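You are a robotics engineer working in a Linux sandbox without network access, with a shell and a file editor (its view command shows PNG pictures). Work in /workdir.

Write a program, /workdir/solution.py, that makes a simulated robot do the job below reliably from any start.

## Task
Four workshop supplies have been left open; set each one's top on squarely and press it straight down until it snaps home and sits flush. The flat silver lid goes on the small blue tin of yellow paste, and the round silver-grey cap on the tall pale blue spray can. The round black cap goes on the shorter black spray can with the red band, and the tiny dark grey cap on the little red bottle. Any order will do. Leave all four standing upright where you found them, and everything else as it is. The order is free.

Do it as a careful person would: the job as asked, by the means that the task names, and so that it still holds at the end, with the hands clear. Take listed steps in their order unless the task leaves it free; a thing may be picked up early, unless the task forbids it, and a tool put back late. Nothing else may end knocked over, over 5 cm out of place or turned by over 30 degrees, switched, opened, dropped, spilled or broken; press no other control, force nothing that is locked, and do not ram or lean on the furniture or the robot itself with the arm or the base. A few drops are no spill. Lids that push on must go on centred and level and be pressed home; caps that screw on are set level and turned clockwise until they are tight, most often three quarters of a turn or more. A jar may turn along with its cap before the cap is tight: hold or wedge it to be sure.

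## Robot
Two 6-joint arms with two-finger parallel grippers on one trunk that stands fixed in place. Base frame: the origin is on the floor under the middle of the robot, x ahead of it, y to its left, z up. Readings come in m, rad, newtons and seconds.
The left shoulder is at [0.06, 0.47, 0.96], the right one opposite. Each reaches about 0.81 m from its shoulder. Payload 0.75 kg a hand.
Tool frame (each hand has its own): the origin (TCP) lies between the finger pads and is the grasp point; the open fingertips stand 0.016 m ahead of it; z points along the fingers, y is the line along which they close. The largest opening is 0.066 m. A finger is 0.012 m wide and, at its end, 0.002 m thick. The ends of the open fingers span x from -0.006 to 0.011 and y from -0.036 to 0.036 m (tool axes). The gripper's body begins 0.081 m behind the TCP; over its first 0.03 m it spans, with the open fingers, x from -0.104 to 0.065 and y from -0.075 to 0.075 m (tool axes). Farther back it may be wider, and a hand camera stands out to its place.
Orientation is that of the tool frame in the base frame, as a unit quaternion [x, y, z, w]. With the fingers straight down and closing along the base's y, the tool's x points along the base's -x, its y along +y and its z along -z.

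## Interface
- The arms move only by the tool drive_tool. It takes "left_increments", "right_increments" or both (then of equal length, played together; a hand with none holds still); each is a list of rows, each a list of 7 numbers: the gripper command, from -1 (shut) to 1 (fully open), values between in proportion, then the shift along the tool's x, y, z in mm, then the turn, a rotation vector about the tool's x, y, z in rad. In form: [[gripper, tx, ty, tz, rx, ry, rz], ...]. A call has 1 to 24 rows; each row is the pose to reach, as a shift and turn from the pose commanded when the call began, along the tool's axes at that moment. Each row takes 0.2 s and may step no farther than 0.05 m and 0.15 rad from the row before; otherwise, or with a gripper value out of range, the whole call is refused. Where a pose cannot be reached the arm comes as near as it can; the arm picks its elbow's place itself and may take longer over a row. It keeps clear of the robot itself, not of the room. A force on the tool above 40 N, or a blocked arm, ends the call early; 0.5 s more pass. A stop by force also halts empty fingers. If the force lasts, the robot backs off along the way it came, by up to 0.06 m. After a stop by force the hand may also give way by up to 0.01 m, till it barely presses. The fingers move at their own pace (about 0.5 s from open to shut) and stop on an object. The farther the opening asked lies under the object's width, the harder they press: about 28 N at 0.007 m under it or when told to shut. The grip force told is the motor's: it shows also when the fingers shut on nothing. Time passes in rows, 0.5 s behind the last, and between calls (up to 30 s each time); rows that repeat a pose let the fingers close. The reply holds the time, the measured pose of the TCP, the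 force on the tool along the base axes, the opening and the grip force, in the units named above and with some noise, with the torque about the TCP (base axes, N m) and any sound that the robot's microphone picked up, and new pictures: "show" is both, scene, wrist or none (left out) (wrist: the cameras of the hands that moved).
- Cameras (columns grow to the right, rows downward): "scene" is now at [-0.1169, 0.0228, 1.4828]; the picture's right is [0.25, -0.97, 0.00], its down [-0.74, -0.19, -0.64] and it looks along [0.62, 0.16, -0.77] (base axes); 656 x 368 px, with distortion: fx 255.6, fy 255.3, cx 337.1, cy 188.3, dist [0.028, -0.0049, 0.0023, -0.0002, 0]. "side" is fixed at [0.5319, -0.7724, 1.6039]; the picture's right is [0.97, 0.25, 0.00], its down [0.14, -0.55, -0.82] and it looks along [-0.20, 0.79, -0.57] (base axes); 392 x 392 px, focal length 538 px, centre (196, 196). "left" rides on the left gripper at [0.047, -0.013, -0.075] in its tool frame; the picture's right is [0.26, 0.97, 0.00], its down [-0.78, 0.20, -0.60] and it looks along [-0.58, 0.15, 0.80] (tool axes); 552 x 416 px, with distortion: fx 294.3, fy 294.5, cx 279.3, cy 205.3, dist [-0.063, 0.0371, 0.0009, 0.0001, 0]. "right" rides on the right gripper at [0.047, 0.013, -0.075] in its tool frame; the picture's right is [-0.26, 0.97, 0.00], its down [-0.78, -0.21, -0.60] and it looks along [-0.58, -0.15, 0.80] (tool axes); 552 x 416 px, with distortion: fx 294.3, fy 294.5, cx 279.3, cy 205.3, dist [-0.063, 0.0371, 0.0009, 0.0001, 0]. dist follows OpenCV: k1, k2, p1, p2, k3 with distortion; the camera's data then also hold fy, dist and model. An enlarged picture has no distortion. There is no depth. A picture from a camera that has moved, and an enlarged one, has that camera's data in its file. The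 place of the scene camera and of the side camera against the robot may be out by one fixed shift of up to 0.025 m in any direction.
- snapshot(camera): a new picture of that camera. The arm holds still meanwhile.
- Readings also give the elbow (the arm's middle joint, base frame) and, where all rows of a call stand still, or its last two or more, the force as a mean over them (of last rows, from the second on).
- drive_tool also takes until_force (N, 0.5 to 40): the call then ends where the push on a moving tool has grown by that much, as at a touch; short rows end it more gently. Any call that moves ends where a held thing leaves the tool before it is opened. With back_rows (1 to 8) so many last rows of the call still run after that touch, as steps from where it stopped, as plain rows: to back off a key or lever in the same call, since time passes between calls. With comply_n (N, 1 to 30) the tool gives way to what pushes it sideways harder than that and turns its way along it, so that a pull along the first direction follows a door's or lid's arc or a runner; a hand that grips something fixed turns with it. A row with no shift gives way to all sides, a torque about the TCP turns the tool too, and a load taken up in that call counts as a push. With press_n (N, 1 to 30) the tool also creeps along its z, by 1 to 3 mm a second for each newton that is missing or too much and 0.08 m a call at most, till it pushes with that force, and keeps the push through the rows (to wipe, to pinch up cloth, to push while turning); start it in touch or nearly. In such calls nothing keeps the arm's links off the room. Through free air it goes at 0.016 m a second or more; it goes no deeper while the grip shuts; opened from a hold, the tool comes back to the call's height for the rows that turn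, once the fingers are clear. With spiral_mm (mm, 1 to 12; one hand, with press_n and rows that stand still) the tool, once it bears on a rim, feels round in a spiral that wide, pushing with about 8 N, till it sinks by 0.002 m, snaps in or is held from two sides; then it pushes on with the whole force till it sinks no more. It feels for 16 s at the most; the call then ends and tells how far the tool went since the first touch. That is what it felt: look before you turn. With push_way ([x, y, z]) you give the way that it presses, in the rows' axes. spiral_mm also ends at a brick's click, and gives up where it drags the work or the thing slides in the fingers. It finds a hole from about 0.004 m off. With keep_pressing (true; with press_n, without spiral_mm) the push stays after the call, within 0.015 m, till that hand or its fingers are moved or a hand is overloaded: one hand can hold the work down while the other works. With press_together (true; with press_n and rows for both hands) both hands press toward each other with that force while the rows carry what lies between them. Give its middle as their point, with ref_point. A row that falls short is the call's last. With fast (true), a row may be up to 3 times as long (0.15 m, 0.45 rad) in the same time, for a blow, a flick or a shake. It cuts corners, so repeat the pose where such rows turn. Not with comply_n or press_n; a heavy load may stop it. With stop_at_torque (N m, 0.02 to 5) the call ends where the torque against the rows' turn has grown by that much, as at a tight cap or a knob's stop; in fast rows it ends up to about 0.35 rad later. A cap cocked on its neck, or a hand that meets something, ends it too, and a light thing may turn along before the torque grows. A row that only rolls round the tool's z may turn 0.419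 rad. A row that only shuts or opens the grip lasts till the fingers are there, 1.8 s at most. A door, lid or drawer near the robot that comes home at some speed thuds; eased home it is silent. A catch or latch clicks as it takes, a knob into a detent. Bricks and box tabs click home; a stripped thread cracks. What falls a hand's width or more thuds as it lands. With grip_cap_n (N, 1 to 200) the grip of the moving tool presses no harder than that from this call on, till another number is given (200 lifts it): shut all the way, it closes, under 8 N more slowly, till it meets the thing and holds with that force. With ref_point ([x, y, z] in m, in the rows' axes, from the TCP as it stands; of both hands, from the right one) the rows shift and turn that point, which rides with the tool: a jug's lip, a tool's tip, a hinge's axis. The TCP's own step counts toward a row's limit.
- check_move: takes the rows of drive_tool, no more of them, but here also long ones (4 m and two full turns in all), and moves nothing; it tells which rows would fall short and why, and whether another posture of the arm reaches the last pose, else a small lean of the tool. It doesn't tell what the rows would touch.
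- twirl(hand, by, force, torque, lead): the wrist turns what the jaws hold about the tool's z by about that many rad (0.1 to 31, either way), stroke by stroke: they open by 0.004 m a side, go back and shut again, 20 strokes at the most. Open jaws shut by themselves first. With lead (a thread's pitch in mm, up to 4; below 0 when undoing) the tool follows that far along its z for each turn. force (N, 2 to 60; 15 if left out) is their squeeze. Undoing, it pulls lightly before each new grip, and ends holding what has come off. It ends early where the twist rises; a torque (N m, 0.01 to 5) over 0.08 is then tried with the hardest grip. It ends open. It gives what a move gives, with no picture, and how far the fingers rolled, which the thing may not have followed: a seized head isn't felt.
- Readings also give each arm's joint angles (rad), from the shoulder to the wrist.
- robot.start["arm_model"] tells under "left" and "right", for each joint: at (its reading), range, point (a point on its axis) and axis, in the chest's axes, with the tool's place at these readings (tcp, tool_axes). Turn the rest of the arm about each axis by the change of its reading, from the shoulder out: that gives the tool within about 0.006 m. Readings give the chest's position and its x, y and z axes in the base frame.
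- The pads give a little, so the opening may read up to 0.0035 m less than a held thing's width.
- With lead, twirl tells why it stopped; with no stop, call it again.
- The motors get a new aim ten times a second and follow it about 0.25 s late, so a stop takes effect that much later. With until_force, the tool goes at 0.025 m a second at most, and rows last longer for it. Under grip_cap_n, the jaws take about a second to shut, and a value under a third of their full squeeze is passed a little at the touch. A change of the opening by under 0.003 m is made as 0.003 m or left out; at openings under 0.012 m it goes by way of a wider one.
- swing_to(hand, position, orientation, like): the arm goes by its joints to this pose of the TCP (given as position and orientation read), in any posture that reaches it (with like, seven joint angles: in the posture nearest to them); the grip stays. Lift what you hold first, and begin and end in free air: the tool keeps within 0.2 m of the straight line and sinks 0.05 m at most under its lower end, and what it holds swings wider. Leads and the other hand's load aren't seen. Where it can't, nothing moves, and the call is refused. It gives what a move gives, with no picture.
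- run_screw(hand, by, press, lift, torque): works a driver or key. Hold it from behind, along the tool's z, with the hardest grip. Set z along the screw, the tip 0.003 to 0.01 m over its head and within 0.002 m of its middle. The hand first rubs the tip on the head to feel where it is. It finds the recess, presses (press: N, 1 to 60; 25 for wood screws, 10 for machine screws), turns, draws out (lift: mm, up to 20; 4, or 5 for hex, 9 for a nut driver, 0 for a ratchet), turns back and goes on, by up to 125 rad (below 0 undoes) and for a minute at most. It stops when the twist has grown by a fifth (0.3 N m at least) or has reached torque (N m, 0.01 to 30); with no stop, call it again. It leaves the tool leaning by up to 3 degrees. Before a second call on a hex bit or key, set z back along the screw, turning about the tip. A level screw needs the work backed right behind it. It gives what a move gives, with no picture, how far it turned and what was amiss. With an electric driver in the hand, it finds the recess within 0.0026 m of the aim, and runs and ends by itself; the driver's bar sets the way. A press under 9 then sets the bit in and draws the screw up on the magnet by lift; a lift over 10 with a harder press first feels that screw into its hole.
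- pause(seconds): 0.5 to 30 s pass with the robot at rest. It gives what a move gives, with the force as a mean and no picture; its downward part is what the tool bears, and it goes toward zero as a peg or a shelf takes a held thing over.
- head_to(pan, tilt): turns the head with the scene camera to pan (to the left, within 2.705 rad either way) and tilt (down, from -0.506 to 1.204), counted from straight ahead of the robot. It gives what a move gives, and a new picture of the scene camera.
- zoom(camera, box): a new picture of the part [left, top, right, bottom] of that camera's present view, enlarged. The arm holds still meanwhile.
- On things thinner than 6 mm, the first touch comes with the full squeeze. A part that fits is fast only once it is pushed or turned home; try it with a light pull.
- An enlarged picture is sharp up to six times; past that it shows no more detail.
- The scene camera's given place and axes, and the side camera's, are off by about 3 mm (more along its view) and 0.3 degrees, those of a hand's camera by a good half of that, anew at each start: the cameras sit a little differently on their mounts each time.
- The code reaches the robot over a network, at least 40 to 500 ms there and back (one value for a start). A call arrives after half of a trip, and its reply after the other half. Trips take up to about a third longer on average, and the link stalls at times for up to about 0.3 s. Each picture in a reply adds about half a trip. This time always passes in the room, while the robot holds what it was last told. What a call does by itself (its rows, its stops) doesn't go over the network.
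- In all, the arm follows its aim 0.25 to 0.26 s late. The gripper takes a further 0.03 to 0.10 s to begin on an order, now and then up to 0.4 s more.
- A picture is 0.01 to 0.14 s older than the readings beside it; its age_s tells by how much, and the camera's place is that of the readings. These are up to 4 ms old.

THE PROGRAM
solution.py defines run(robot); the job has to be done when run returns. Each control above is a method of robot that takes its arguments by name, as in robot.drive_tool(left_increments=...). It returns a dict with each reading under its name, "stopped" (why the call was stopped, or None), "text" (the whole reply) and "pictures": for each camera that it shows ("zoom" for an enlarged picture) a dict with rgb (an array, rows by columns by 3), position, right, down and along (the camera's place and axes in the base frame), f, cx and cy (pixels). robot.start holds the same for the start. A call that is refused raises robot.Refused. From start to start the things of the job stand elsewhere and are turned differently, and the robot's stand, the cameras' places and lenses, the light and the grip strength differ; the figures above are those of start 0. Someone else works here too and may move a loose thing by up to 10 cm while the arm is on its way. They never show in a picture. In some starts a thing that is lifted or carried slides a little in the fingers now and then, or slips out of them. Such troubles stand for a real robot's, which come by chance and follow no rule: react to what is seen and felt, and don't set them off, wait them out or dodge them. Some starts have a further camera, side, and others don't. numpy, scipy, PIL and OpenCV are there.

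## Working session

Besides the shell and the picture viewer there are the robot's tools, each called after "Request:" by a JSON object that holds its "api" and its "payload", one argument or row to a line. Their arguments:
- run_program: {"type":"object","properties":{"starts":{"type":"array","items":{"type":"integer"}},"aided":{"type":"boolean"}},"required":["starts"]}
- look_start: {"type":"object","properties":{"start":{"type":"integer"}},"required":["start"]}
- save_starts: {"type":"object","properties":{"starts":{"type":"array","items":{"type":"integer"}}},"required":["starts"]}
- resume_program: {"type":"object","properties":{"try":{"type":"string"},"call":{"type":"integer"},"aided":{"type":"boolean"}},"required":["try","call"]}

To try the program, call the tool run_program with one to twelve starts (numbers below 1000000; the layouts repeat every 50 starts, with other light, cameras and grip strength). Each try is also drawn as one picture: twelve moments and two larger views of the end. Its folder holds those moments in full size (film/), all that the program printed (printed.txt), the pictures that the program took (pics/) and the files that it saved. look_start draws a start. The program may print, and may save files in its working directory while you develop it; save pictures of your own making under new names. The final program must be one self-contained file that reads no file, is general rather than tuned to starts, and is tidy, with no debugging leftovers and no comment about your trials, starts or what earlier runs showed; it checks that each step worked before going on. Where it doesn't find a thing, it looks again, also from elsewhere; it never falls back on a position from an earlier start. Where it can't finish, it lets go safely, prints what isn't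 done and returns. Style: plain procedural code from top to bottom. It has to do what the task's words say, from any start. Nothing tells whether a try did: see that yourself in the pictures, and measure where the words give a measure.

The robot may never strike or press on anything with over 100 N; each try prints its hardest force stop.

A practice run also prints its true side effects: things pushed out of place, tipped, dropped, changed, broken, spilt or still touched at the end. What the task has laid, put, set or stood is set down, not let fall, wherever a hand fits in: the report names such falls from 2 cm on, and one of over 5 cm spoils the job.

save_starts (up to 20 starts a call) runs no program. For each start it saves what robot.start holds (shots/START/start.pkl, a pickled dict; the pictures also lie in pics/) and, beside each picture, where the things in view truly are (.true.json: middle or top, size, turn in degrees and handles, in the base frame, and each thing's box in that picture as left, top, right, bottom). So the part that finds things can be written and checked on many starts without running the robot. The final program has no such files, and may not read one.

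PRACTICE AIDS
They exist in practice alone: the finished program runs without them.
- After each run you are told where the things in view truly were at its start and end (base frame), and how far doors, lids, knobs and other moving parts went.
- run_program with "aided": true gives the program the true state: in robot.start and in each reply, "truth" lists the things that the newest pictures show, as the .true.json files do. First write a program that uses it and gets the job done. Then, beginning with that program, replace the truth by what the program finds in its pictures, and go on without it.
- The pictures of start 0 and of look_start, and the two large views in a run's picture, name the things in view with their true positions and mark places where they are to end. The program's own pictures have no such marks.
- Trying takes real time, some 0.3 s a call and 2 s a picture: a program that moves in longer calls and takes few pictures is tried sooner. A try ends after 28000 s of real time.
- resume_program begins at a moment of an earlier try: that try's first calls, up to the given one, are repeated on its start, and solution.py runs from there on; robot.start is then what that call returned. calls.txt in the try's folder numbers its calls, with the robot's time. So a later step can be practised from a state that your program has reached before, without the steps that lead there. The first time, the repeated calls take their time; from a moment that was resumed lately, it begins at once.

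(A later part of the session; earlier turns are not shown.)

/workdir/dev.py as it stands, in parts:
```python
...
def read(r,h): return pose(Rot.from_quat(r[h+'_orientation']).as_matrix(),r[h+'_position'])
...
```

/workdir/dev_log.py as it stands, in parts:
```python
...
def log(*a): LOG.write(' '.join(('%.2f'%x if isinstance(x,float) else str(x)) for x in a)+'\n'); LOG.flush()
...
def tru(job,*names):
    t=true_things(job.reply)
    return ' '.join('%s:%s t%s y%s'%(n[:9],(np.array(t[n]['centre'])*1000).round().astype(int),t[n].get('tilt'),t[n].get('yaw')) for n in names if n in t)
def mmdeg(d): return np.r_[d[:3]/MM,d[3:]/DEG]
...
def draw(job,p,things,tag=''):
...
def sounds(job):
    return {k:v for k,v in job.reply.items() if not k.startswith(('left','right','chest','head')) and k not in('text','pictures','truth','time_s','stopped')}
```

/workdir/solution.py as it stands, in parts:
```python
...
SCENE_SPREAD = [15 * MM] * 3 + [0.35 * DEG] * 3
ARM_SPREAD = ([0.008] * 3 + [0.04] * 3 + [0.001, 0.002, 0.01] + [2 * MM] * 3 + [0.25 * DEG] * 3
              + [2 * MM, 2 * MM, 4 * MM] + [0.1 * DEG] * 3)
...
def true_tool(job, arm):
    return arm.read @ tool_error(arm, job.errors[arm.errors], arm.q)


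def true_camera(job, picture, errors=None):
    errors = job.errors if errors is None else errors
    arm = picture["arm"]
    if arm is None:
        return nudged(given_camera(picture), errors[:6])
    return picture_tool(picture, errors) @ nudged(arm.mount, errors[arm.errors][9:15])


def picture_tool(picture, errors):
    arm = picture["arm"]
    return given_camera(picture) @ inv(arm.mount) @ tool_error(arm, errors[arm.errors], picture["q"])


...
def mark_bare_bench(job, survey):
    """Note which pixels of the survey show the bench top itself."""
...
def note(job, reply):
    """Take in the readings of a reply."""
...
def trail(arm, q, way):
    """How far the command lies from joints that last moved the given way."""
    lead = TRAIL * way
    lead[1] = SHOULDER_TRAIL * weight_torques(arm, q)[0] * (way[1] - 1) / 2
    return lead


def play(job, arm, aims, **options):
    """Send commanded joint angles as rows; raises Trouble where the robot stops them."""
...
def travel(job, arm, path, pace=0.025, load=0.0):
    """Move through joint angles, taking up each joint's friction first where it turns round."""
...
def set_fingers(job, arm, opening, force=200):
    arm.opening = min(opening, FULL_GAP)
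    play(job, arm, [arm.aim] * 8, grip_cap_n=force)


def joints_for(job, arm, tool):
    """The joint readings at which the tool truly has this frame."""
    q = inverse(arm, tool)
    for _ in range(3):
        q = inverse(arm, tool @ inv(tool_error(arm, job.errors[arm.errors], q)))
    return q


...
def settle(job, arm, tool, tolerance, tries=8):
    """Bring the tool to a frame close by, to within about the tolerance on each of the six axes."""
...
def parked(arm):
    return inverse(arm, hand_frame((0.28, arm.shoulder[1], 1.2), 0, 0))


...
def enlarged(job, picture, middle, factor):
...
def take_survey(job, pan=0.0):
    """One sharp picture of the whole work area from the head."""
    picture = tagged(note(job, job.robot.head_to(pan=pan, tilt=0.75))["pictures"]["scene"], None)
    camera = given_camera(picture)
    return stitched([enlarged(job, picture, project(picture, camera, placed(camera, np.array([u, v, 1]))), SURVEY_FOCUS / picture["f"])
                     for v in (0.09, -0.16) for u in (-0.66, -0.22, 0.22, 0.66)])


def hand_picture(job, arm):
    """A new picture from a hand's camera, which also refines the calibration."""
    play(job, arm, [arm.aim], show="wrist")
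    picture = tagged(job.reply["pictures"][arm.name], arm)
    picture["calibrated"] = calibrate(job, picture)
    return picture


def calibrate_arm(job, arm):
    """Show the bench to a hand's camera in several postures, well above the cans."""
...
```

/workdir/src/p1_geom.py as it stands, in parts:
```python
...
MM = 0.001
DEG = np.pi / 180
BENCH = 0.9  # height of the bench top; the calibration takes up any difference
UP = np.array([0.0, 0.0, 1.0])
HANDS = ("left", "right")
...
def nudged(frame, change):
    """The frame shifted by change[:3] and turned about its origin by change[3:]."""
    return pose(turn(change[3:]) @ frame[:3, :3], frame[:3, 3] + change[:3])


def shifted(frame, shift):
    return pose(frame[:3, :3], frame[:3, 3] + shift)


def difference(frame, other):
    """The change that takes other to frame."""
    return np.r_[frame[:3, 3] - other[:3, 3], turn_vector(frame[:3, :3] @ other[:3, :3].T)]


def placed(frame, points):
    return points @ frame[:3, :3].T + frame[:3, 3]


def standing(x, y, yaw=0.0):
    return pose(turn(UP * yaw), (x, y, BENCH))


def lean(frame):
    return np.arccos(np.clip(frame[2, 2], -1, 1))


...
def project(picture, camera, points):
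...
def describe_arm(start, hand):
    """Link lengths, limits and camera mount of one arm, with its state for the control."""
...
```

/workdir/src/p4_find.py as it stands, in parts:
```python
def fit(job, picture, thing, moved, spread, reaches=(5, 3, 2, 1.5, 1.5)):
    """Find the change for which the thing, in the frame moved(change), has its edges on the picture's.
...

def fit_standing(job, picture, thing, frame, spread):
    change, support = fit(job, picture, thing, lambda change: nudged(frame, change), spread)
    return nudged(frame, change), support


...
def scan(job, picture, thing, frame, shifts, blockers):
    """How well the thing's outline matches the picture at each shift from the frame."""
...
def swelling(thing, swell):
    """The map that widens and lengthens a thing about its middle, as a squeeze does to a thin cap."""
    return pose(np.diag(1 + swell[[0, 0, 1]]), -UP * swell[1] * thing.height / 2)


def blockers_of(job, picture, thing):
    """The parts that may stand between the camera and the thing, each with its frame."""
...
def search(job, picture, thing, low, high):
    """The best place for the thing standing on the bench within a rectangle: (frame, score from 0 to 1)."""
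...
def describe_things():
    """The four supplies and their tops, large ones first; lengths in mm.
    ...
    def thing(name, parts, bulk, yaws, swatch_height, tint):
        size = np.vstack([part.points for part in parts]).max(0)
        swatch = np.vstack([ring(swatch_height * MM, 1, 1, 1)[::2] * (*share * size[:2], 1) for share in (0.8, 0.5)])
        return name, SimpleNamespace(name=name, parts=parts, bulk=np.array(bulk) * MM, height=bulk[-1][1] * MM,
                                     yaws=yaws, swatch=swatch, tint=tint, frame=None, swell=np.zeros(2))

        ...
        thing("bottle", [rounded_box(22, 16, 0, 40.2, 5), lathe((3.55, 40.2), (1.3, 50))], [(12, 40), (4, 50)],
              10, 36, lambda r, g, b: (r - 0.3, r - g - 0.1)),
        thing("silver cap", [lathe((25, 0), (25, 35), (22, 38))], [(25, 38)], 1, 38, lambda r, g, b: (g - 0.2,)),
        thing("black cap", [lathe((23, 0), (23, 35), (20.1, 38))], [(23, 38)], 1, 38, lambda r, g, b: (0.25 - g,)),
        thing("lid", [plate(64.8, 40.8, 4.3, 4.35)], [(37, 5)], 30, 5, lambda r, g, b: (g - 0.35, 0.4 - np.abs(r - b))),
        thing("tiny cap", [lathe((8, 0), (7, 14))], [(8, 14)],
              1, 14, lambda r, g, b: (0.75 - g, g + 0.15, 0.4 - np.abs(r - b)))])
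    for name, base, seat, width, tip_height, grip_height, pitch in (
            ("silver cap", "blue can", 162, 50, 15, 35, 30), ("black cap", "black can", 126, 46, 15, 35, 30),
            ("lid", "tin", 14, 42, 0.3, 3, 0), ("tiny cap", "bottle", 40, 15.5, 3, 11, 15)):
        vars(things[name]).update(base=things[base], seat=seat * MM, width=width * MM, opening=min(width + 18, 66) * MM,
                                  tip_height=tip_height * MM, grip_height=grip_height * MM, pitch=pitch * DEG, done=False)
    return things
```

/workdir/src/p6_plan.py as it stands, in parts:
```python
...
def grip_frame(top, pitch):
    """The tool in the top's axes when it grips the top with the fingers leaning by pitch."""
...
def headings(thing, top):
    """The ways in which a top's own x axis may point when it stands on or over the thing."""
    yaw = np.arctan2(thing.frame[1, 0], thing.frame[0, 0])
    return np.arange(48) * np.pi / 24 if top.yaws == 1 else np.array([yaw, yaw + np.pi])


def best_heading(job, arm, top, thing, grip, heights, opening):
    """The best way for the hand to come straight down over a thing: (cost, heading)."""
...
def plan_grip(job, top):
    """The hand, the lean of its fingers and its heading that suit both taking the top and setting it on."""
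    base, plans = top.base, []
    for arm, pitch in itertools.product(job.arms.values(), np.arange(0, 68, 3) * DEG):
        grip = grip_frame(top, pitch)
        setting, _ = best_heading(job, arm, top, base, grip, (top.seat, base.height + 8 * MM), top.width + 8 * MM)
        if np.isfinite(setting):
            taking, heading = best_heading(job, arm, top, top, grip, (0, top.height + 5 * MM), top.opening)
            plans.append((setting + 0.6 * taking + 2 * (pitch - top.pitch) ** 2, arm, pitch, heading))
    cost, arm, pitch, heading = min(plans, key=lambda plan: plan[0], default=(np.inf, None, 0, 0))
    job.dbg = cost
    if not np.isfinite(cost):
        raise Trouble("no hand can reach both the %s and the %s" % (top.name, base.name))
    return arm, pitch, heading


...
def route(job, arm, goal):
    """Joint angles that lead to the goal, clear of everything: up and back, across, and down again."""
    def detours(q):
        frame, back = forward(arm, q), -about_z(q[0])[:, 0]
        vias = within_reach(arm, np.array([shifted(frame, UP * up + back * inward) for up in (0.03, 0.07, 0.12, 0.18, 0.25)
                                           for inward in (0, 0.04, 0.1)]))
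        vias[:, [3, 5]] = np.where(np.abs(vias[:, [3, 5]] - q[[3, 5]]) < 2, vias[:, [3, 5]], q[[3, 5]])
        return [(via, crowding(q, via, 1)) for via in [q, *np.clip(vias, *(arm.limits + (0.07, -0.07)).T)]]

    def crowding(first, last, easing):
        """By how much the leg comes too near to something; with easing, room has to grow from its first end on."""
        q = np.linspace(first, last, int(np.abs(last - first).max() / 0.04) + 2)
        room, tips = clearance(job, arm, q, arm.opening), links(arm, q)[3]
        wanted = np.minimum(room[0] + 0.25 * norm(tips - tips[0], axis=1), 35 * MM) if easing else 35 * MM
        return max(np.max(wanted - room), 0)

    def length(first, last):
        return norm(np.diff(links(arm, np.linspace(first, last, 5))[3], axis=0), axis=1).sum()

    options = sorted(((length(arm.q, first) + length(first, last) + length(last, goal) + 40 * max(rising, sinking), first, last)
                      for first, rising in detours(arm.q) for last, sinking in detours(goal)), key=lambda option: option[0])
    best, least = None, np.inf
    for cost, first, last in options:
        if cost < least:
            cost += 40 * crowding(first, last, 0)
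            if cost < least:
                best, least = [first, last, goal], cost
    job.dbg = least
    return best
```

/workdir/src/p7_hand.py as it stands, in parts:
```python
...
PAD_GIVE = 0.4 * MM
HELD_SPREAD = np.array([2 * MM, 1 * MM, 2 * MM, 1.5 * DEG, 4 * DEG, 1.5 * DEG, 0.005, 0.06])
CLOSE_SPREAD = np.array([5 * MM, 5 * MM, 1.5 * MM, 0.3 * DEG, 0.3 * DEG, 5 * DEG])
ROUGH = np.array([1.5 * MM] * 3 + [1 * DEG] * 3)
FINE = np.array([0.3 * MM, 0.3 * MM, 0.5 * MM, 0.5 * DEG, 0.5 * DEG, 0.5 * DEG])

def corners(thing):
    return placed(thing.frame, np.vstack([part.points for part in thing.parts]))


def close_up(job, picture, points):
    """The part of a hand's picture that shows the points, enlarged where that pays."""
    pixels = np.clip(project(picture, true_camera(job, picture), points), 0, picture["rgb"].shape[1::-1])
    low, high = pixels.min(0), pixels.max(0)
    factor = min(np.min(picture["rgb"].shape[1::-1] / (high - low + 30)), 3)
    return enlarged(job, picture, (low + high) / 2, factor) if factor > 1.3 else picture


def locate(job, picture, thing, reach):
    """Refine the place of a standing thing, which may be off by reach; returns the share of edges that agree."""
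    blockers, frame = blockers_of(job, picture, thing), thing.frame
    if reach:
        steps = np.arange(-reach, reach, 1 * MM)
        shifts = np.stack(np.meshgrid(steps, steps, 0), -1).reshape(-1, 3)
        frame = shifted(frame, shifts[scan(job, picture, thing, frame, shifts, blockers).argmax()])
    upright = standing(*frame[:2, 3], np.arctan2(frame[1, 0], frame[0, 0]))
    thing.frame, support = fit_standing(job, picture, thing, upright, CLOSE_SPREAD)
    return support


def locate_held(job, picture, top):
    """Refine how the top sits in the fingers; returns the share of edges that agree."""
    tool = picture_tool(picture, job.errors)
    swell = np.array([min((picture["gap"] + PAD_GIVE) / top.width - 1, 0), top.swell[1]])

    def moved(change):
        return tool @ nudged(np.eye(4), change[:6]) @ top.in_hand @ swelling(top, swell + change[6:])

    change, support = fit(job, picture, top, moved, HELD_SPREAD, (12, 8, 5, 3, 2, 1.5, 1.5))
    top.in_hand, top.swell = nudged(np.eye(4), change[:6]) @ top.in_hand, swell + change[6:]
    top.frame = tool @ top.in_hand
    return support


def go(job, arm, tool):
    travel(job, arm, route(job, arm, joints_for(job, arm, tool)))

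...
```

```bash
cd /workdir && cat > mk.py <<'EOF'
import glob,sys
def source(dev=False):
    s=''.join(open(f).read() for f in sorted(glob.glob('/workdir/src/p*.py')))
    return s if dev else ''.join(l for l in s.splitlines(True) if not l.rstrip().endswith('#dev'))
if __name__=='__main__':
    s=source(len(sys.argv)>1)
    for f in sys.argv[1:]: s+='\n\n'+open(f).read()
    open('/workdir/solution.py','w').write(s)
    compile(s,'solution.py','exec')
EOF
python - <<'EOF'
s=open('/workdir/src/p7_hand.py').read()
s=s[:s.index('def corners(')]+'''def corners(thing):
    return placed(thing.frame, np.vstack([part.points for part in thing.parts]))


def close_up(job, picture, points):
    """The part of a hand's picture that shows the points, enlarged where that pays."""
    pixels = np.clip(project(picture, true_camera(job, picture), points), 0, picture["rgb"].shape[1::-1])
    low, high = pixels.min(0), pixels.max(0)
    factor = min(np.min(picture["rgb"].shape[1::-1] / (high - low + 30)), 3)
    return enlarged(job, picture, (low + high) / 2, factor) if factor > 1.3 else picture


def upright(frame, height=0.0, turned=0.0):
    """The level frame at a height over the bench, straight above this one and turned against it."""
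    return shifted(standing(*frame[:2, 3], yaw_of(frame) + turned), UP * height)


def locate(job, picture, thing, reach=0.0):
    """Refine the place of a standing thing, which may be off by reach; returns the share of edges that agree."""
    frame = upright(thing.frame)
    if reach:
        steps = np.arange(-reach, reach, 1 * MM)
        shifts = np.stack(np.meshgrid(steps, steps, 0), -1).reshape(-1, 3)
        scores = scan(job, picture, thing, frame, shifts, blockers_of(job, picture, thing))
        frame = shifted(frame, shifts[np.argmax(scores - 3 * norm(shifts, axis=1))])
    thing.frame, support = fit_standing(job, picture, thing, frame, CLOSE_SPREAD)
    return support


def locate_held(job, picture, top):
    """Refine how the top sits in the fingers; returns the share of edges that agree."""
    tool = picture_tool(picture, job.errors)
    swell = np.array([min((picture["gap"] + PAD_GIVE) / top.width - 1, 0) * (top.width > 0.044), top.swell[1]])

    def moved(change):
        return tool @ nudged(np.eye(4), change[:6]) @ top.in_hand @ swelling(top, swell + change[6:])

    change, support = fit(job, picture, top, moved, HELD_SPREAD, (12, 8, 5, 3, 2, 1.5, 1.5))
    top.in_hand, top.swell = nudged(np.eye(4), change[:6]) @ top.in_hand, swell + change[6:]
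    top.frame = tool @ top.in_hand
    return support


def go(job, arm, tool):
    travel(job, arm, route(job, arm, joints_for(job, arm, tool)))


def slide(job, arm, tool, pace=0.008):
    """Move the tool along a straight line to a frame."""
    here = true_tool(job, arm)
    change = difference(tool, here)
    shares = np.linspace(0, 1, int(norm(change[:3]) / 0.015) + 2)[1:]
    travel(job, arm, [joints_for(job, arm, nudged(here, change * share)) for share in shares], pace)


def look_at_top(job, arm, top, reach=0.0):
    picture = hand_picture(job, arm)
    f0 = top.frame  #dev
    if reach:
        locate(job, picture, top, reach)
    close = close_up(job, picture, corners(top))
    support = locate(job, close, top)
    log(' look', draw(job, close, [top]), int(picture['calibrated']), support, mmdeg(difference(top.frame, f0)), top.frame[:3, 3] / MM, tru(job, top.name))  #dev


def look_at_held(job, arm, top, base=None):
    picture = hand_picture(job, arm)
    top.frame = true_tool(job, arm) @ top.in_hand
    points = corners(top)
    f0, b0, s2 = top.in_hand, top.base.frame, 0.0  #dev
    if base:
        below = corners(base)
        points = np.vstack([points, below[below[:, 2] > BENCH + top.seat - 45 * MM]])
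    close = close_up(job, picture, points)
    support = locate_held(job, close, top)
    if base:
        s2 = locate(job, close, base)
    log(' held', draw(job, close, [top, base] if base else [top]), int(picture['calibrated']), support, s2, 'slip', mmdeg(difference(top.in_hand, f0)), 'base', mmdeg(difference(top.base.frame, b0)), 'REL', relative(top), 'swell', top.swell * 100, 'gap', arm.gap / MM, tru(job, top.name, top.base.name))  #dev


def pick_up(job, arm, top, pitch, heading):
    grip, turned = grip_frame(top, pitch), heading - yaw_of(top.frame)

    def over(height):
        return upright(top.frame, height, turned) @ grip

    arm.opening = top.opening
    go(job, arm, over(top.height + 15 * MM))
    look_at_top(job, arm, top, 12 * MM)
    slide(job, arm, over(top.height - top.tip_height + 5 * MM))
    settle(job, arm, over(top.height - top.tip_height + 5 * MM), ROUGH)
    look_at_top(job, arm, top)
    slide(job, arm, over(1 * MM), 0.005)
    settle(job, arm, over(0), FINE)
    log(' off', mmdeg(difference(true_tool(job, arm), over(0))), 'F', arm.force)  #dev
    look_at_top(job, arm, top)
    set_fingers(job, arm, 0, 8)
    top.in_hand, arm.held = inv(true_tool(job, arm)) @ upright(top.frame, 0, turned), top
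    top.in_hand[1, 3] = 0
    look_at_held(job, arm, top)
    slide(job, arm, shifted(true_tool(job, arm), UP * 20 * MM))
    look_at_held(job, arm, top)


def put_on(job, arm, top):
    base = top.base
    _, heading = best_heading(job, arm, top, base, inv(top.in_hand), (top.seat, base.height + 8 * MM), top.width + 8 * MM)
    turned = heading - yaw_of(base.frame)

    def over(height):
        return upright(base.frame, height, turned) @ inv(top.in_hand)

    go(job, arm, over(base.height + 18 * MM))
    look_at_held(job, arm, top, base)
    for height in (base.height + 8 * MM, (base.height + top.seat) / 2 + 7 * MM, top.seat + 7 * MM):
        slide(job, arm, over(height))
        settle(job, arm, over(height), FINE)
        look_at_held(job, arm, top, base)
    set_fingers(job, arm, 0)
    look_at_held(job, arm, top, base)
    for k in range(25):
        height = (true_tool(job, arm) @ top.in_hand)[2, 3] - BENCH
        travel(job, arm, [joints_for(job, arm, over(height - 1.5 * MM))], 0.003)
        log('   step', relative(top, true_tool(job, arm) @ top.in_hand), 'F', arm.force, 'lead', (arm.aim - arm.q) / MM, 'gap', arm.gap / MM, sounds(job))  #dev
        if "heard" in job.reply or height < top.seat - 8 * MM or arm.force[2] > 32:
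            break
    look_at_held(job, arm, top, base)
    play(job, arm, [arm.q + trail(arm, arm.q, arm.way)] * 2)
    set_fingers(job, arm, top.width + 12 * MM)
    arm.held = None
    slide(job, arm, shifted(true_tool(job, arm), UP * (top.height + 5 * MM)))
    hand_picture(job, arm)  #dev
    log(' end', tru(job, top.name, base.name))  #dev
'''
open('/workdir/src/p7_hand.py','w').write(s)
s=open('/workdir/src/p1_geom.py').read()
s=s.replace('''def lean(frame):''','''def yaw_of(frame):
    return np.arctan2(frame[1, 0], frame[0, 0])


def lean(frame):''')
open('/workdir/src/p1_geom.py','w').write(s)
s=open('/workdir/src/p6_plan.py').read()
s=s.replace("    yaw = np.arctan2(thing.frame[1, 0], thing.frame[0, 0])\n","    yaw = yaw_of(thing.frame)\n").replace("job.dbg = cost","job.dbg = cost  #dev").replace("job.dbg = least","job.dbg = least  #dev")
open('/workdir/src/p6_plan.py','w').write(s)
s=open('/workdir/src/p4_find.py').read()
s=s.replace('"blue can", 162','"blue can", 171').replace('"black can", 126','"black can", 137.5')
s=s.replace('''def fit_standing(job, picture, thing, frame, spread):
''','''def fit_standing(job, picture, thing, frame, spread):
    spread = np.r_[spread[:5], spread[5] if thing.yaws > 1 else 1e-5]
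''')
open('/workdir/src/p4_find.py','w').write(s)
open('/workdir/dev_log.py','a').write('''
def relative(top,f=None):
    f=top.frame if f is None else f; b=top.base.frame; h=(inv(b)@f)[2,3]
    return np.r_[(f[:3,3]-placed(b,UP*h))[:2]/MM,h/MM,(f[:2,2]-b[:2,2])/DEG,((yaw_of(f)-yaw_of(b))/DEG+90)%180-90 if top.yaws>1 else 0]
''')
EOF
cat > probe3.py <<'EOF'
def run(robot):
    job=SimpleNamespace(robot=robot,arms={h:describe_arm(robot.start,h) for h in HANDS},errors=np.zeros(48),spread=np.diag(np.array(SCENE_SPREAD+ARM_SPREAD*2)**2),things=describe_things())
    note(job,robot.start); t0=time.time()
    for arm in job.arms.values(): arm.aim=arm.q
    for arm in job.arms.values(): travel(job,arm,[parked(arm)])
    job.survey=take_survey(job); mark_bare_bench(job,job.survey)
    for arm in job.arms.values(): log('cal',calibrate_arm(job,arm),time.time()-t0,time.process_time())
    for n,th in job.things.items():
        th.frame,s=search(job,job.survey,th,(.3,-.6),(.8,.6)); log(n,th.frame[:2,3]/MM,s)
    for name in ('silver cap','tiny cap','lid'):
        top=job.things[name]; base=top.base
        arm,pitch,heading=plan_grip(job,top); log('==',name,arm.name,pitch/DEG,heading/DEG,time.time()-t0,time.process_time())
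        try:
            pick_up(job,arm,top,pitch,heading); put_on(job,arm,top)
        except Trouble as e:
            log('TROUBLE',e); set_fingers(job,arm,top.opening); arm.held=None; slide(job,arm,shifted(true_tool(job,arm),UP*.05))
        travel(job,arm,route(job,arm,parked(arm)))
    log(time.time()-t0,time.process_time())
EOF
python mk.py dev_log.py probe3.py
```

```text
(no output)
```

Request:
{"api": "run_program", "payload": {
  "starts": [0,6],
  "aided": true
}}

```text
start 0: the program ran to its end; ended at 417 s after 266 calls; force stops 0; side effects: none; picture: runs/015_start0/film.png
truly, at the start (base frame, m): flux tin middle [0.57, -0.15, 0.908], turned -27.0 degrees; zinc spray can middle [0.545, 0.05, 0.988], turned -21.0 degrees; glue activator can middle [0.497, 0.185, 0.972], turned -1.0 degrees; threadlock bottle middle [0.449, 0.407, 0.925], turned -53.0 degrees; glue activator can button middle [0.497, 0.185, 1.053], slid to -0.0 (shut 0.0, open 0.003); threadlock cap middle [0.4, 0.278, 0.907], turned -90.0 degrees; glue activator can cap middle [0.4, 0.168, 0.919], turned -90.0 degrees; zinc spray can button middle [0.545, 0.05, 1.086], slid to -0.0 (shut 0.0, open 0.003); zinc spray can cap middle [0.4, 0.048, 0.919], turned -90.0 degrees; aluminium block middle [0.66, -0.49, 0.915], turned -90.0 degrees
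truly, at the end (base frame, m): flux tin middle [0.573, -0.152, 0.908], turned -24.0 degrees; zinc spray can middle [0.545, 0.05, 0.988], turned -21.0 degrees; glue activator can middle [0.497, 0.185, 0.972], turned -1.0 degrees; threadlock bottle middle [0.45, 0.407, 0.925], turned -53.0 degrees; threadlock cap middle [0.45, 0.407, 0.947], turned -66.0 degrees; glue activator can button middle [0.497, 0.185, 1.053], slid to -0.0 (shut 0.0, open 0.003); glue activator can cap middle [0.4, 0.168, 0.919], turned -90.0 degrees
truly, parts that move: glue activator can button slides from 0 (shut) to 3 (open) mm: -0 at the start, -0 to -0 on the way, -0 at the end; zinc spray can button slides from 0 (shut) to 3 (open) mm: -0 at the start, -0 to -0 on the way, -0 at the end; desk fan vanes turns from 0 (shut) to 180 (open) degrees: 0 at the start, 0 to 0 on the way, 0 at the end; desk fan speed dial turns from 0 (shut) to 120 (open) degrees: 0 at the start, 0 to 0 on the way, 0 at the end; kitchen scale tare button slides from 0 (shut) to 2 (open) mm: -0 at the start, -0 to -0 on the way, -0 at the end; top side bench drawer slides from 0 (shut) to 420 (open) mm: -0 at the start, -0 to -0 on the way, -0 at the end; middle side bench drawer slides from 0 (shut) to 420 (open) mm: 0 at the start, 0 to 0 on the way, 0 at the end

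start 6: the program ran to its end; ended at 449 s after 298 calls; force stops 0; side effects: none; picture: runs/015_start6/film.png
truly, at the start (base frame, m): flux tin middle [0.456, -0.159, 0.908], turned -50.0 degrees; zinc spray can middle [0.524, 0.047, 0.988], turned -144.0 degrees; glue activator can middle [0.527, 0.262, 0.972], turned 138.0 degrees; threadlock bottle middle [0.376, 0.233, 0.925], turned -29.0 degrees; glue activator can button middle [0.527, 0.262, 1.053], slid to -0.0 (shut 0.0, open 0.003); glue activator can cap middle [0.4, 0.158, 0.919], turned -90.0 degrees; threadlock cap middle [0.4, 0.268, 0.907], turned -90.0 degrees; zinc spray can button middle [0.524, 0.047, 1.086], slid to -0.0 (shut 0.0, open 0.003); zinc spray can cap middle [0.4, 0.038, 0.919], turned -90.0 degrees; flux tin lid middle [0.4, -0.082, 0.902], turned -90.0 degrees; aluminium block middle [0.66, -0.44, 0.915], turned -90.0 degrees
truly, at the end (base frame, m): flux tin middle [0.472, -0.145, 0.908], turned -50.0 degrees; zinc spray can middle [0.524, 0.047, 0.988], turned -145.0 degrees; glue activator can middle [0.527, 0.262, 0.972], turned 138.0 degrees; threadlock bottle middle [0.375, 0.234, 0.925], turned -29.0 degrees; glue activator can button middle [0.527, 0.262, 1.053], slid to -0.0 (shut 0.0, open 0.003); threadlock cap middle [0.375, 0.234, 0.949], turned -1.0 degrees; glue activator can cap middle [0.4, 0.158, 0.919], turned -90.0 degrees
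truly, parts that move: glue activator can button slides from 0 (shut) to 3 (open) mm: -0 at the start, -0 to -0 on the way, -0 at the end; zinc spray can button slides from 0 (shut) to 3 (open) mm: -0 at the start, -0 to -0 on the way, -0 at the end; desk fan vanes turns from 0 (shut) to 180 (open) degrees: 0 at the start, 0 to 0 on the way, 0 at the end; desk fan speed dial turns from 0 (shut) to 120 (open) degrees: 0 at the start, 0 to 0 on the way, 0 at the end; kitchen scale tare button slides from 0 (shut) to 2 (open) mm: -0 at the start, -0 to -0 on the way, -0 at the end; top side bench drawer slides from 0 (shut) to 420 (open) mm: -0 at the start, -0 to -0 on the way, -0 at the end; middle side bench drawer slides from 0 (shut) to 420 (open) mm: 0 at the start, 0 to 0 on the way, 0 at the end
```

```bash
cd /workdir; grep -v '^[a-z].* \[.*\] 0\.[0-9]*$' runs/015_start6/log.txt | cut -c1-300
```

```text
cal 5 75.32 2.74
cal 5 126.00 4.38
== silver cap left 48.00 30.00 140.96 19.33
 look 1 1 0.84 [ 0.4  0.3 -0.2 -0.   0.  -0. ] [398.5  38.4 899.7] silver ca:[400  38 919] t0 y-90.0
 look 2 1 0.84 [-0.4 -0.3 -0.  -0.   0.1 -0. ] [398.1  38.2 899.7] silver ca:[400  38 919] t0 y-90.0
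 off [ 0.  -0.4 -0.9  0.3 -0.1 -0.7] F [ 11.1 -26.3  -2.4]
 look 3 1 0.80 [ 0.  -0.   0.3  0.  -0.1 -0. ] [398.1  38.1 900. ] silver ca:[400  38 919] t0 y-90.0
 held 4 1 0.78 0.00 slip [ 1.3 -0.7 -2.5  0.3 -0.1 -0.2] base [0. 0. 0. 0. 0. 0.] REL [-127.4  -10.5    1.3   -0.2    0.3    0. ] swell [-6.2  3.7] gap 46.40 silver ca:[400  37 920] t0 y-90.0 blue can:[524  47 988] t0 y-144.0
 held 5 1 0.74 0.00 slip [ 1.5 -0.1  0.6  0.1  0.3 -0.1] base [0. 0. 0. 0. 0. 0.] REL [-128.   -10.6   18.4   -0.     0.7    0. ] swell [-6.5 12.5] gap 46.40 silver ca:[400  38 939] t0 y-90.0 blue can:[524  47 988] t0 y-144.0
 held 6 1 0.74 0.56 slip [ 0.   0.1  0.1 -0.1 -0.3  0.2] base [-2.1 -0.6  0.   0.   0.   0. ] REL [  4.6   2.4 206.9  -0.4  -0.5   0. ] swell [-6.4 11.9] gap 46.40 silver ca:[ 530   48 1127] t1 y-165.0 blue can:[524  47 988] t0 y-144.0
 held 7 1 0.73 0.59 slip [-0.1 -0.1 -0.4  0.1  0.2  0. ] base [-0.  -0.3 -0.2 -0.   0.   0. ] REL [ -0.3   0.1 200.5  -0.3  -0.2   0. ] swell [-3.2 10.3] gap 48.00 silver ca:[ 526   45 1121] t0 y-165.0 blue can:[524  47 988] t0 y-144.0
 held 8 1 0.73 0.70 slip [-0.  -0.  -0.1  0.  -0.   0.1] base [ 0.6  0.3  0.3  0.  -0.  -0. ] REL [ -0.1  -0.  188.3   0.4   0.4   0. ] swell [-3.2 10.2] gap 48.00 silver ca:[ 527   45 1109] t0 y-165.0 blue can:[524  47 988] t0 y-144.0
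 held 9 1 0.73 0.00 slip [ 0.   0.  -0.   0.1  0.2  0. ] base [-0.1  0.2  0.4 -0.   0.  -0. ] REL [  0.6  -1.  177.7  -0.7   0.4   0. ] swell [-3.2 10.4] gap 48.00 silver ca:[ 527   44 1098] t1 y-165.0 blue can:[524  47 988] t0 y-145.0
 held 10 1 0.72 0.00 slip [ 0.3 -0.  -0.5  0.   0.2  0.1] base [ 0.   0.  -0.4  0.   0.   0. ] REL [  0.1  -0.4 180.2  -0.7   0.4   0. ] swell [-4.  10.2] gap 47.60 silver ca:[ 527   45 1100] t1 y-165.0 blue can:[524  47 988] t0 y-145.0
   step [  1.4   1.9 178.3   0.2  -0.4   0. ] F [-19.2  16.   -9.4] lead [-0.4  0.3  2.6  2.6 -8.6 -0.7] gap 47.60 {}
   step [ -0.   -0.2 176.7   0.1   0.1   0. ] F [ 16.4 -14.5   4.5] lead [ -6.  -42.4  13.7   9.8 -15.5  -6.3] gap 47.60 {}
   step [  0.1  -0.1 176.5  -0.4   0.    0. ] F [ 22.7 -17.8   8.8] lead [ -4.6 -39.1   9.8   9.9  -9.1  -9.5] gap 47.60 {}
   step [ -0.7   0.1 175.3   0.3  -0.    0. ] F [-18.9  15.4  -9.6] lead [  0.6   1.9   4.3   0.7 -10.6   0.4] gap 47.60 {}
   step [  0.3  -0.5 175.4  -0.2   0.3   0. ] F [ 20.6 -17.7   8.8] lead [  1.2 -39.   15.3  -1.5 -13.1   8.5] gap 47.60 {}
   step [ -0.4  -0.4 172.5  -0.1   0.2   0. ] F [ 4.7 -5.3 10.4] lead [ 0.4  6.6  3.1  6.7  4.6 -1.6] gap 47.60 {}
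   step [ -0.7   0.2 172.8  -0.   -0.3   0. ] F [-18.5  15.   -7.6] lead [ -3.1   6.4   0.7  11.9  -5.6 -10.1] gap 47.60 {}
   step [ -0.2   1.1 173.2  -0.2  -0.1   0. ] F [ 15.1 -14.1   6.6] lead [  1.8 -32.   10.9   3.8 -14.2  -3.9] gap 47.60 {}
   step [  0.9  -1.  173.1  -0.2   0.4   0. ] F [-11.3   8.6  -0.9] lead [ 1.8  9.4  2.5 -0.6 -7.6  2. ] gap 47.60 {}
   step [ -0.4   0.3 173.    0.1   0.3   0. ] F [ 19.2 -16.6   9.4] lead [  0.9 -29.5  11.2   7.5  -1.8   4.3] gap 47.60 {}
   step [  0.6  -0.5 172.9  -0.5   0.3   0. ] F [-8.   7.   2.8] lead [-3.3 15.7 -3.6  9.8  2.9 -1.9] gap 47.60 {}
   step [ -0.8  -0.2 172.9  -0.1  -0.2   0. ] F [-16.6  13.5  -3.1] lead [-1.6 16.6  0.3  7.3  3.6 -6.6] gap 47.60 {}
   step [  0.6  -0.9 172.8  -0.3   0.3   0. ] F [ 8.7 -8.2 17.4] lead [ 3.5 16.8 11.  -0.6  4.  -1.5] gap 47.60 {}
   step [ -0.5  -0.  171.4   0.2   0.    0. ] F [ 1.9 -3.2 12.5] lead [ 4.6 16.9 12.3 -4.   7.1  9.1] gap 47.60 {'heard': 'snap'}
 held 11 1 0.73 0.42 slip [ 0.3 -0.1 -0.6  0.1  1.1 -0. ] base [ 1.5 -1.6  0.1  0.   0.  -0. ] REL [ -1.6   1.8 171.5   1.   -0.7   0. ] swell [-4.   9.5] gap 47.60 silver ca:[ 527   45 1092] t1 y-165.0 blue can:[526  46 989] t1 y-145.0
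 end silver ca:[ 524   47 1091] t0 y-165.0 blue can:[524  47 988] t0 y-145.0
== tiny cap left 12.00 225.00 438.80 26.51
 look 12 1 0.82 [ 0.1  0.1  0.  -0.   0.  -0. ] [398.3 268.4 900. ] tiny cap:[400 268 907] t0 y-90.0
 look 13 1 0.75 [-0.1 -0.2 -0.  -0.  -0.   0. ] [398.2 268.2 900. ] tiny cap:[400 268 907] t0 y-90.0
 off [0.3 0.1 0.5 0.5 0.4 0. ] F [-7.7  4.9  1. ]
 look 14 1 0.81 [ 0.1  0.1 -0.1  0.   0.  -0. ] [398.2 268.4 899.9] tiny cap:[400 268 907] t0 y-90.0
 held 15 1 0.21 0.00 slip [ 0.2  0.5  0.1 -0.3 -0.2  0.1] base [0. 0. 0. 0. 0. 0.] REL [26.3 33.9 -0.3 -0.1  0.4  0. ] swell [-0.  -0.4] gap 15.60 tiny cap:[402 267 912] t2 y-92.0 bottle:[376 233 925] t0 y-29.0
 held 16 1 0.14 0.00 slip [-0.2  0.   0.   0.  -0.4 -0. ] base [0. 0. 0. 0. 0. 0.] REL [24.2 34.8 18.7  0.6  0.5  0. ] swell [ 0.  -0.5] gap 15.60 tiny cap:[399 268 931] t3 y-92.0 bottle:[376 233 925] t0 y-29.0
 held 17 1 0.25 0.78 slip [-1.5 -0.5  0.1  0.2 -1.3 -0.1] base [-0.2 -0.3 -0.2  0.  -0.  -3. ] REL [ 2.4 -1.3 72.3 -1.3  1.6  0. ] swell [-0.  -1.1] gap 15.60 tiny cap:[378 232 984] t3 y6.0 bottle:[376 233 925] t0 y-29.0
 held 18 1 0.60 0.68 slip [-1.8  0.6 -2.  -0.4  2.   0.1] base [ 0.1 -0.2 -0.2  0.   0.   0.4] REL [ 1.8 -0.  60.7  1.9 -2.   0. ] swell [-0.  1.] gap 15.60 tiny cap:[376 234 970] t4 y2.0 bottle:[376 233 925] t0 y-29.0
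 held 19 1 0.72 0.69 slip [ 0.1  0.  -0.5  0.3  0.5 -0.1] base [-0.3  0.3  1.3 -0.1  0.  -0.2] REL [ 0.3  0.1 51.2  0.3  0.3  0. ] swell [0.  2.2] gap 15.60 tiny cap:[374 234 962] t3 y3.0 bottle:[376 233 925] t0 y-29.0
 held 20 1 0.82 0.75 slip [ 0.1  0.  -0.5  0.6 -0.9 -0.1] base [-0.3  0.1 -0.1 -0.  -0.   1. ] REL [-0.  -1.1 47.2 -0.1  0.7  0. ] swell [0.  3.7] gap 15.60 tiny cap:[374 233 957] t2 y2.0 bottle:[376 233 925] t0 y-29.0
 held 21 1 0.91 0.76 slip [ 0.1 -0.1 -0.1  0.4 -0.1 -0.1] base [ 0.   0.1  0.   0.  -0.   0.7] REL [ 0.  -1.5 47.3  0.   1.1  0. ] swell [0.  4.2] gap 14.80 tiny cap:[374 233 957] t2 y2.0 bottle:[376 233 925] t0 y-29.0
   step [ 0.2  1.3 46.4 -0.2 -0.   0. ] F [-8.2  6.3 -0.4] lead [ -2.5  10.3  -6.7   7.8   4.2 -10.5] gap 14.80 {}
   step [-0.2  0.1 44.8  0.1 -0.1  0. ] F [-8.5  7.6 -0.4] lead [ -3.3   9.1  -5.    9.2  -5.1 -12.2] gap 14.80 {}
   step [ 0.1 -0.3 44.4 -0.3 -0.2  0. ] F [ 1.2 -0.3  6.6] lead [ 0.1 10.7  6.8  2.9 -6.7 -4.8] gap 14.80 {}
   step [-0.2 -0.7 42.1  0.  -0.   0. ] F [ 1.  -1.5  6.1] lead [ 5.7  8.3  6.8 -2.1 -5.1  2.9] gap 14.80 {}
   step [-0.1  0.5 41.   0.1  0.2  0. ] F [ 0.8 -2.4  6.7] lead [ 2.1  9.9  6.5  3.4 -6.2  2.1] gap 14.80 {}
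   step [ 0.1  0.3 39.7 -0.2 -0.2  0. ] F [-2.5  2.6  4.6] lead [-0.8 10.2  6.8  4.6 -7.1 -3.9] gap 14.80 {}
   step [ 0.3 -0.5 39.5 -0.2  0.1  0. ] F [ 1.1 -1.4  8.1] lead [ 3.9 11.6  9.2 -1.  -8.  -2.3] gap 14.80 {}
   step [ 0.8 -1.2 39.2 -0.3  0.3  0. ] F [ 5.  -3.3 15.3] lead [ 3.6 13.4  9.9  1.8 -2.7 -0.6] gap 14.80 {}
   step [-0.1 -0.1 39.1 -0.   0.1  0. ] F [-3.3  3.1  7.8] lead [-1.2 16.  11.4  9.3  0.9 -3.1] gap 14.80 {}
   step [ 0.9 -0.7 39.1 -0.4  0.1  0. ] F [ 4.3 -2.9 16. ] lead [-0.3 18.4 13.   7.3 -2.3  2. ] gap 14.80 {}
   step [ 0.1 -0.4 39.  -0.1  0.2  0. ] F [-3.   0.1 11.9] lead [ 3.2 21.  14.   4.2  3.4  1.1] gap 14.80 {}
   step [ 0.7 -0.6 39.  -0.4  0.1  0. ] F [ 4.4 -3.2 18.2] lead [ 1.5 23.8 15.1  4.1 -0.   6.8] gap 14.80 {}
   step [-0.1 -0.2 38.7 -0.   0.2  0. ] F [-2.2 -0.4 14.1] lead [ 3.1 26.2 16.1  5.1  4.5  0.7] gap 14.80 {}
   step [ 0.5 -0.4 38.7 -0.4  0.1  0. ] F [ 2.2 -1.7 20.6] lead [-0.2 30.  15.5  8.6  2.1 -3.2] gap 14.80 {}
   step [ 0.5 -0.2 38.9 -0.3  0.1  0. ] F [-6.9  2.8 12.5] lead [ 3.9 33.5  6.6  2.2  8.5 -0.2] gap 14.80 {}
   step [ 0.2 -0.1 38.7 -0.1  0.2  0. ] F [ 2.8 -2.3 20.6] lead [ 2.9 36.4 16.8  4.   8.9  5.2] gap 14.80 {}
   step [-0.  -0.4 38.7 -0.2 -0.1  0. ] F [-3.   1.3 20.5] lead [ 0.7 38.9 18.9  6.6  0.6  2.1] gap 14.80 {}
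   step [ 0.4 -0.4 38.6 -0.1  0.3  0. ] F [-2.9  0.5 22.5] lead [ 2.8 41.2 20.2  6.1  1.1 -2.5] gap 14.80 {}
   step [ 0.3 -0.5 38.6 -0.3  0.2  0. ] F [-2.2  0.5 26. ] lead [-1.1 44.5 20.7 11.8  2.9  1.3] gap 14.80 {}
   step [ 0.5 -0.4 38.5 -0.3  0.2  0. ] F [-3.   0.1 26.1] lead [ 2.2 47.3 21.4 13.2 10.7  3.2] gap 14.80 {}
   step [ 0.3 -0.3 38.5 -0.3  0.1  0. ] F [-1.7  0.  25.8] lead [-1.2 50.8 21.7 12.1 11.7  1.6] gap 14.80 {}
   step [ 0.1 -0.2 38.4 -0.2  0.1  0. ] F [ 1.9 -2.  32.2] lead [ 3.2 53.3 23.1  6.6 10.7  5.6] gap 14.80 {}
 held 22 1 0.98 0.65 slip [ 0.   0.1 -0.1 -0.   0.1  0. ] base [-0.4  0.8 -1.   0.1 -0.1 -0.3] REL [ 0.9 -0.8 39.5 -0.1  0.1  0. ] swell [0.  4.2] gap 14.80 tiny cap:[374 234 949] t1 y4.0 bottle:[375 234 925] t2 y-29.0
 end tiny cap:[375 234 949] t0 y-1.0 bottle:[375 234 925] t0 y-29.0
== lid right 0.00 89.83 728.65 34.34
 look 23 1 0.93 [ 1.3 -0.1 -1.2 -0.   0.   0.1] [397.8 -81.8 898.9] lid:[400 -82 902] t0 y-90.0
 look 24 1 0.94 [0.1 0.  0.  0.1 0.  0.2] [397.8 -81.8 899. ] lid:[400 -82 902] t0 y-90.0
 off [-0.2 -0.1  0.9  0.3  0.2  0.4] F [-0.1  0.  16. ]
 look 25 1 0.92 [ 0.1  0.2 -0.   0.   0.  -0.1] [398.  -81.6 898.9] lid:[400 -82 902] t0 y-90.0
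 held 26 1 0.79 0.00 slip [-0.2 -0.3  1.5  0.5  1.5  0.3] base [0. 0. 0. 0. 0. 0.] REL [-55.1  78.8  -1.7  -0.5   1.4 -40.4] swell [-0.1 -0.3] gap 59.20 lid:[400 -82 902] t0 y-90.0 tin:[ 456 -159  908] t0 y-50.0
 held 27 1 0.55 0.00 slip [ 1.7  0.1  0.3 -0.1  0.4  0.2] base [0. 0. 0. 0. 0. 0.] REL [-53.9  76.7  13.8  -0.4   2.2 -40.7] swell [ 0.  -0.3] gap 22.40 lid:[400 -82 902] t0 y-90.0 tin:[ 456 -159  908] t0 y-50.0
 held 28 1 0.61 0.98 slip [ 0.5 -0.6  0.3  0.3  0.2 -0. ] base [ 0.1  0.2 -0.5 -0.   0.  -0.1] REL [ 1.3  2.7 32.   0.1  0.1  0. ] swell [-0.  -0.4] gap 0.00 lid:[400 -82 902] t0 y-90.0 tin:[ 456 -159  908] t0 y-50.0
 held 29 1 0.60 0.99 slip [-1.6 -1.5  0.8  0.6 -2.  -0.1] base [-0.1 -0.1  0.1  0.   0.   0. ] REL [-0.6  2.9 24.6  0.4 -2.4 -0. ] swell [-0.1 -0.5] gap 0.00 lid:[400 -82 902] t0 y-90.0 tin:[ 456 -159  908] t0 y-50.0
 held 30 1 0.62 0.98 slip [ 1.4 -1.1  1.1  0.4 -0.3  0.1] base [-0.1  0.1 -0.1  0.   0.   0. ] REL [ 1.3  0.5 20.9 -0.   0.4  0.2] swell [-0.1 -0.7] gap 0.00 lid:[400 -82 902] t0 y-90.0 tin:[ 456 -159  908] t0 y-50.0
 held 31 1 0.65 0.99 slip [ 1.8 -0.2 -0.2  0.2  1.7 -0. ] base [ 0.1 -0.1  0.1 -0.  -0.   0. ] REL [ 1.4  0.7 20.1 -1.   1.7 -0. ] swell [ 0.  -0.7] gap 0.00 lid:[400 -82 902] t0 y-90.0 tin:[ 456 -159  908] t0 y-50.0
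 held 32 1 0.65 0.99 slip [-0.   0.4 -0.1 -0.2  0.2  0.1] base [-0.  -0.  -0.1  0.  -0.  -0. ] REL [ 1.6  0.7 20.5 -1.1  1.9 -0.1] swell [ 0.  -0.7] gap 0.00 lid:[400 -82 902] t0 y-90.0 tin:[ 456 -159  908] t0 y-50.0
   step [ 0.2 -0.3 20.2 -0.2 -0.3 -0.1] F [17.6 13.9  1.6] lead [ -2.4 -41.9   9.5  11.7  -7.   -7.3] gap 0.00 {}
   step [-0.7 -1.2 17.9  0.1  0.3  0.1] F [-17.8 -13.4  -4. ] lead [ 1.   0.5 -3.8 10.7 -3.  -4.4] gap 0.00 {}
   step [ 0.3  1.1 17.1 -0.1 -0.2  0.1] F [3.5 2.9 6. ] lead [-3.2 -0.1  9.6 13.2 -8.7 -6. ] gap 0.00 {}
   step [ 0.5  0.7 17.2 -0.1 -0.2  0.1] F [18.  13.8  0.6] lead [ -2.6 -42.   14.5   5.8 -10.9  -0.8] gap 0.00 {}
   step [ 0.2 -0.7 13.3 -0.1  0.   0.1] F [-5.4 -4.6  2.3] lead [ 2.3 -0.1  6.8  6.9 -2.6  1.8] gap 0.00 {}
   step [-0.1 -0.8 13.2 -0.   0.1 -0. ] F [ 0.6 -1.1  7.7] lead [ 2.7  2.   8.1 14.  -7.3  1.5] gap 0.00 {}
   step [-0.1 -0.8 13.1 -0.   0.1 -0. ] F [-2.3 -2.6  6.9] lead [  3.    4.    9.4  16.1 -12.   -1.8] gap 0.00 {}
   step [ 0.  -0.6 13.1 -0.   0.1 -0. ] F [-2.3 -3.6  9.5] lead [  3.1   5.3  12.2  18.2 -17.4  -2.3] gap 0.00 {}
   step [ 0.6  0.  12.9 -0.  -0.1 -0.2] F [ 4.6  2.4 15.6] lead [  4.5   5.4  16.3  16.6 -20.3  -3.6] gap 0.00 {}
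   step [ 0.8  0.3 12.9 -0.2 -0.2 -0.2] F [-2.3 -3.7 12.3] lead [  5.4   6.6  19.4  10.8 -20.6  -5.3] gap 0.00 {}
   step [ 1.2  0.6 12.8 -0.3 -0.2 -0.2] F [12.5  5.9 20.1] lead [  5.9   8.2  21.5  11.  -17.6  -7.5] gap 0.00 {}
   step [ 1.1  0.8 12.7 -0.4 -0.3 -0.1] F [11.1  6.8 17. ] lead [ 6.3 10.9 21.7 15.2 -6.  -7.7] gap 0.00 {}
   step [ 0.9  0.8 12.6 -0.5 -0.1  0.2] F [ 9.7  5.3 17. ] lead [ 4.6 14.5 20.6 13.9  0.  -6.3] gap 0.00 {}
   step [ 0.6  0.6 12.9 -0.4 -0.3  0.1] F [-7.8 -7.3  7. ] lead [ 0.9 19.6  7.9 18.1  6.  -1. ] gap 0.00 {}
   step [ 0.3  0.4 12.8  0.2 -0.1  0.1] F [-10.7 -10.8   6.6] lead [ 5.6 17.5 16.1 10.6 -1.7  1.5] gap 0.00 {}
   step [ 0.1  0.3 13.1  0.  -0.   0.1] F [20.8 15.4 11. ] lead [  5.5 -25.   32.6  10.  -14.5   3. ] gap 0.00 {}
   step [-0.5  0.2 13.1 -0.4 -0.3 -0. ] F [20.2 15.7 10.5] lead [  0.9 -15.9  22.4   9.1  -4.8   2. ] gap 0.00 {}
   step [-0.7  0.  12.7 -0.2 -0.3 -0. ] F [-10.6  -9.2   9.8] lead [ 0.7 33.9  3.   7.4  8.7 -1.5] gap 0.00 {}
   step [-0.9 -0.2 12.6  0.2  0.1 -0.1] F [-11.3  -9.9  11.3] lead [ 0.2 33.7  8.1  6.7 -1.2 -3.2] gap 0.00 {}
   step [-0.8 -0.2 12.9 -0.1  0.   0.1] F [15.4 13.  14.2] lead [-0.9 -4.2 16.9  7.8 -9.8 -2.8] gap 0.00 {}
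   step [-0.1 -0.  12.3  0.1 -0.3 -0.2] F [-20.6 -15.4  15. ] lead [ 0.8 40.8  5.1  8.4 -8.8  0. ] gap 0.00 {}
   step [ 0.1  0.2 12.3 -0.1  0.2 -0.1] F [-19.6 -15.5  17.1] lead [  2.9  40.8  10.4   7.3 -14.3  -6.7] gap 0.00 {}
   step [ 0.3  0.4 12.7 -0.6 -0.2 -0. ] F [14.6 10.5 17.4] lead [-2.6  6.5 13.  15.  -4.6 -9.2] gap 0.00 {}
   step [ 0.3  0.4 12.4 -0.  -0.1 -0.1] F [-16.6 -12.   18. ] lead [-2.2 48.6  7.1 13.4 -1.3 -9.6] gap 0.00 {}
   step [ 0.5  0.5 12.4 -0.2 -0.2  0.1] F [-12.8  -9.1  23. ] lead [ 1.9 50.4 19.1  7.7 -7.2 -7.6] gap 0.00 {}
 held 33 1 0.70 0.98 slip [-0.7 -0.   3.2 -0.3 -3.8 -0.1] base [ 0.1  1.3 -0.2 -0.   0.   0.1] REL [-0.7  1.   9.7  2.6 -2.7  0. ] swell [-0.2 -1.2] gap 0.00 lid:[400 -82 902] t0 y-90.0 tin:[ 456 -158  908] t0 y-50.0
 end lid:[400 -82 902] t0 y-90.0 tin:[ 472 -145  908] t0 y-50.0
980.01 42.56
```

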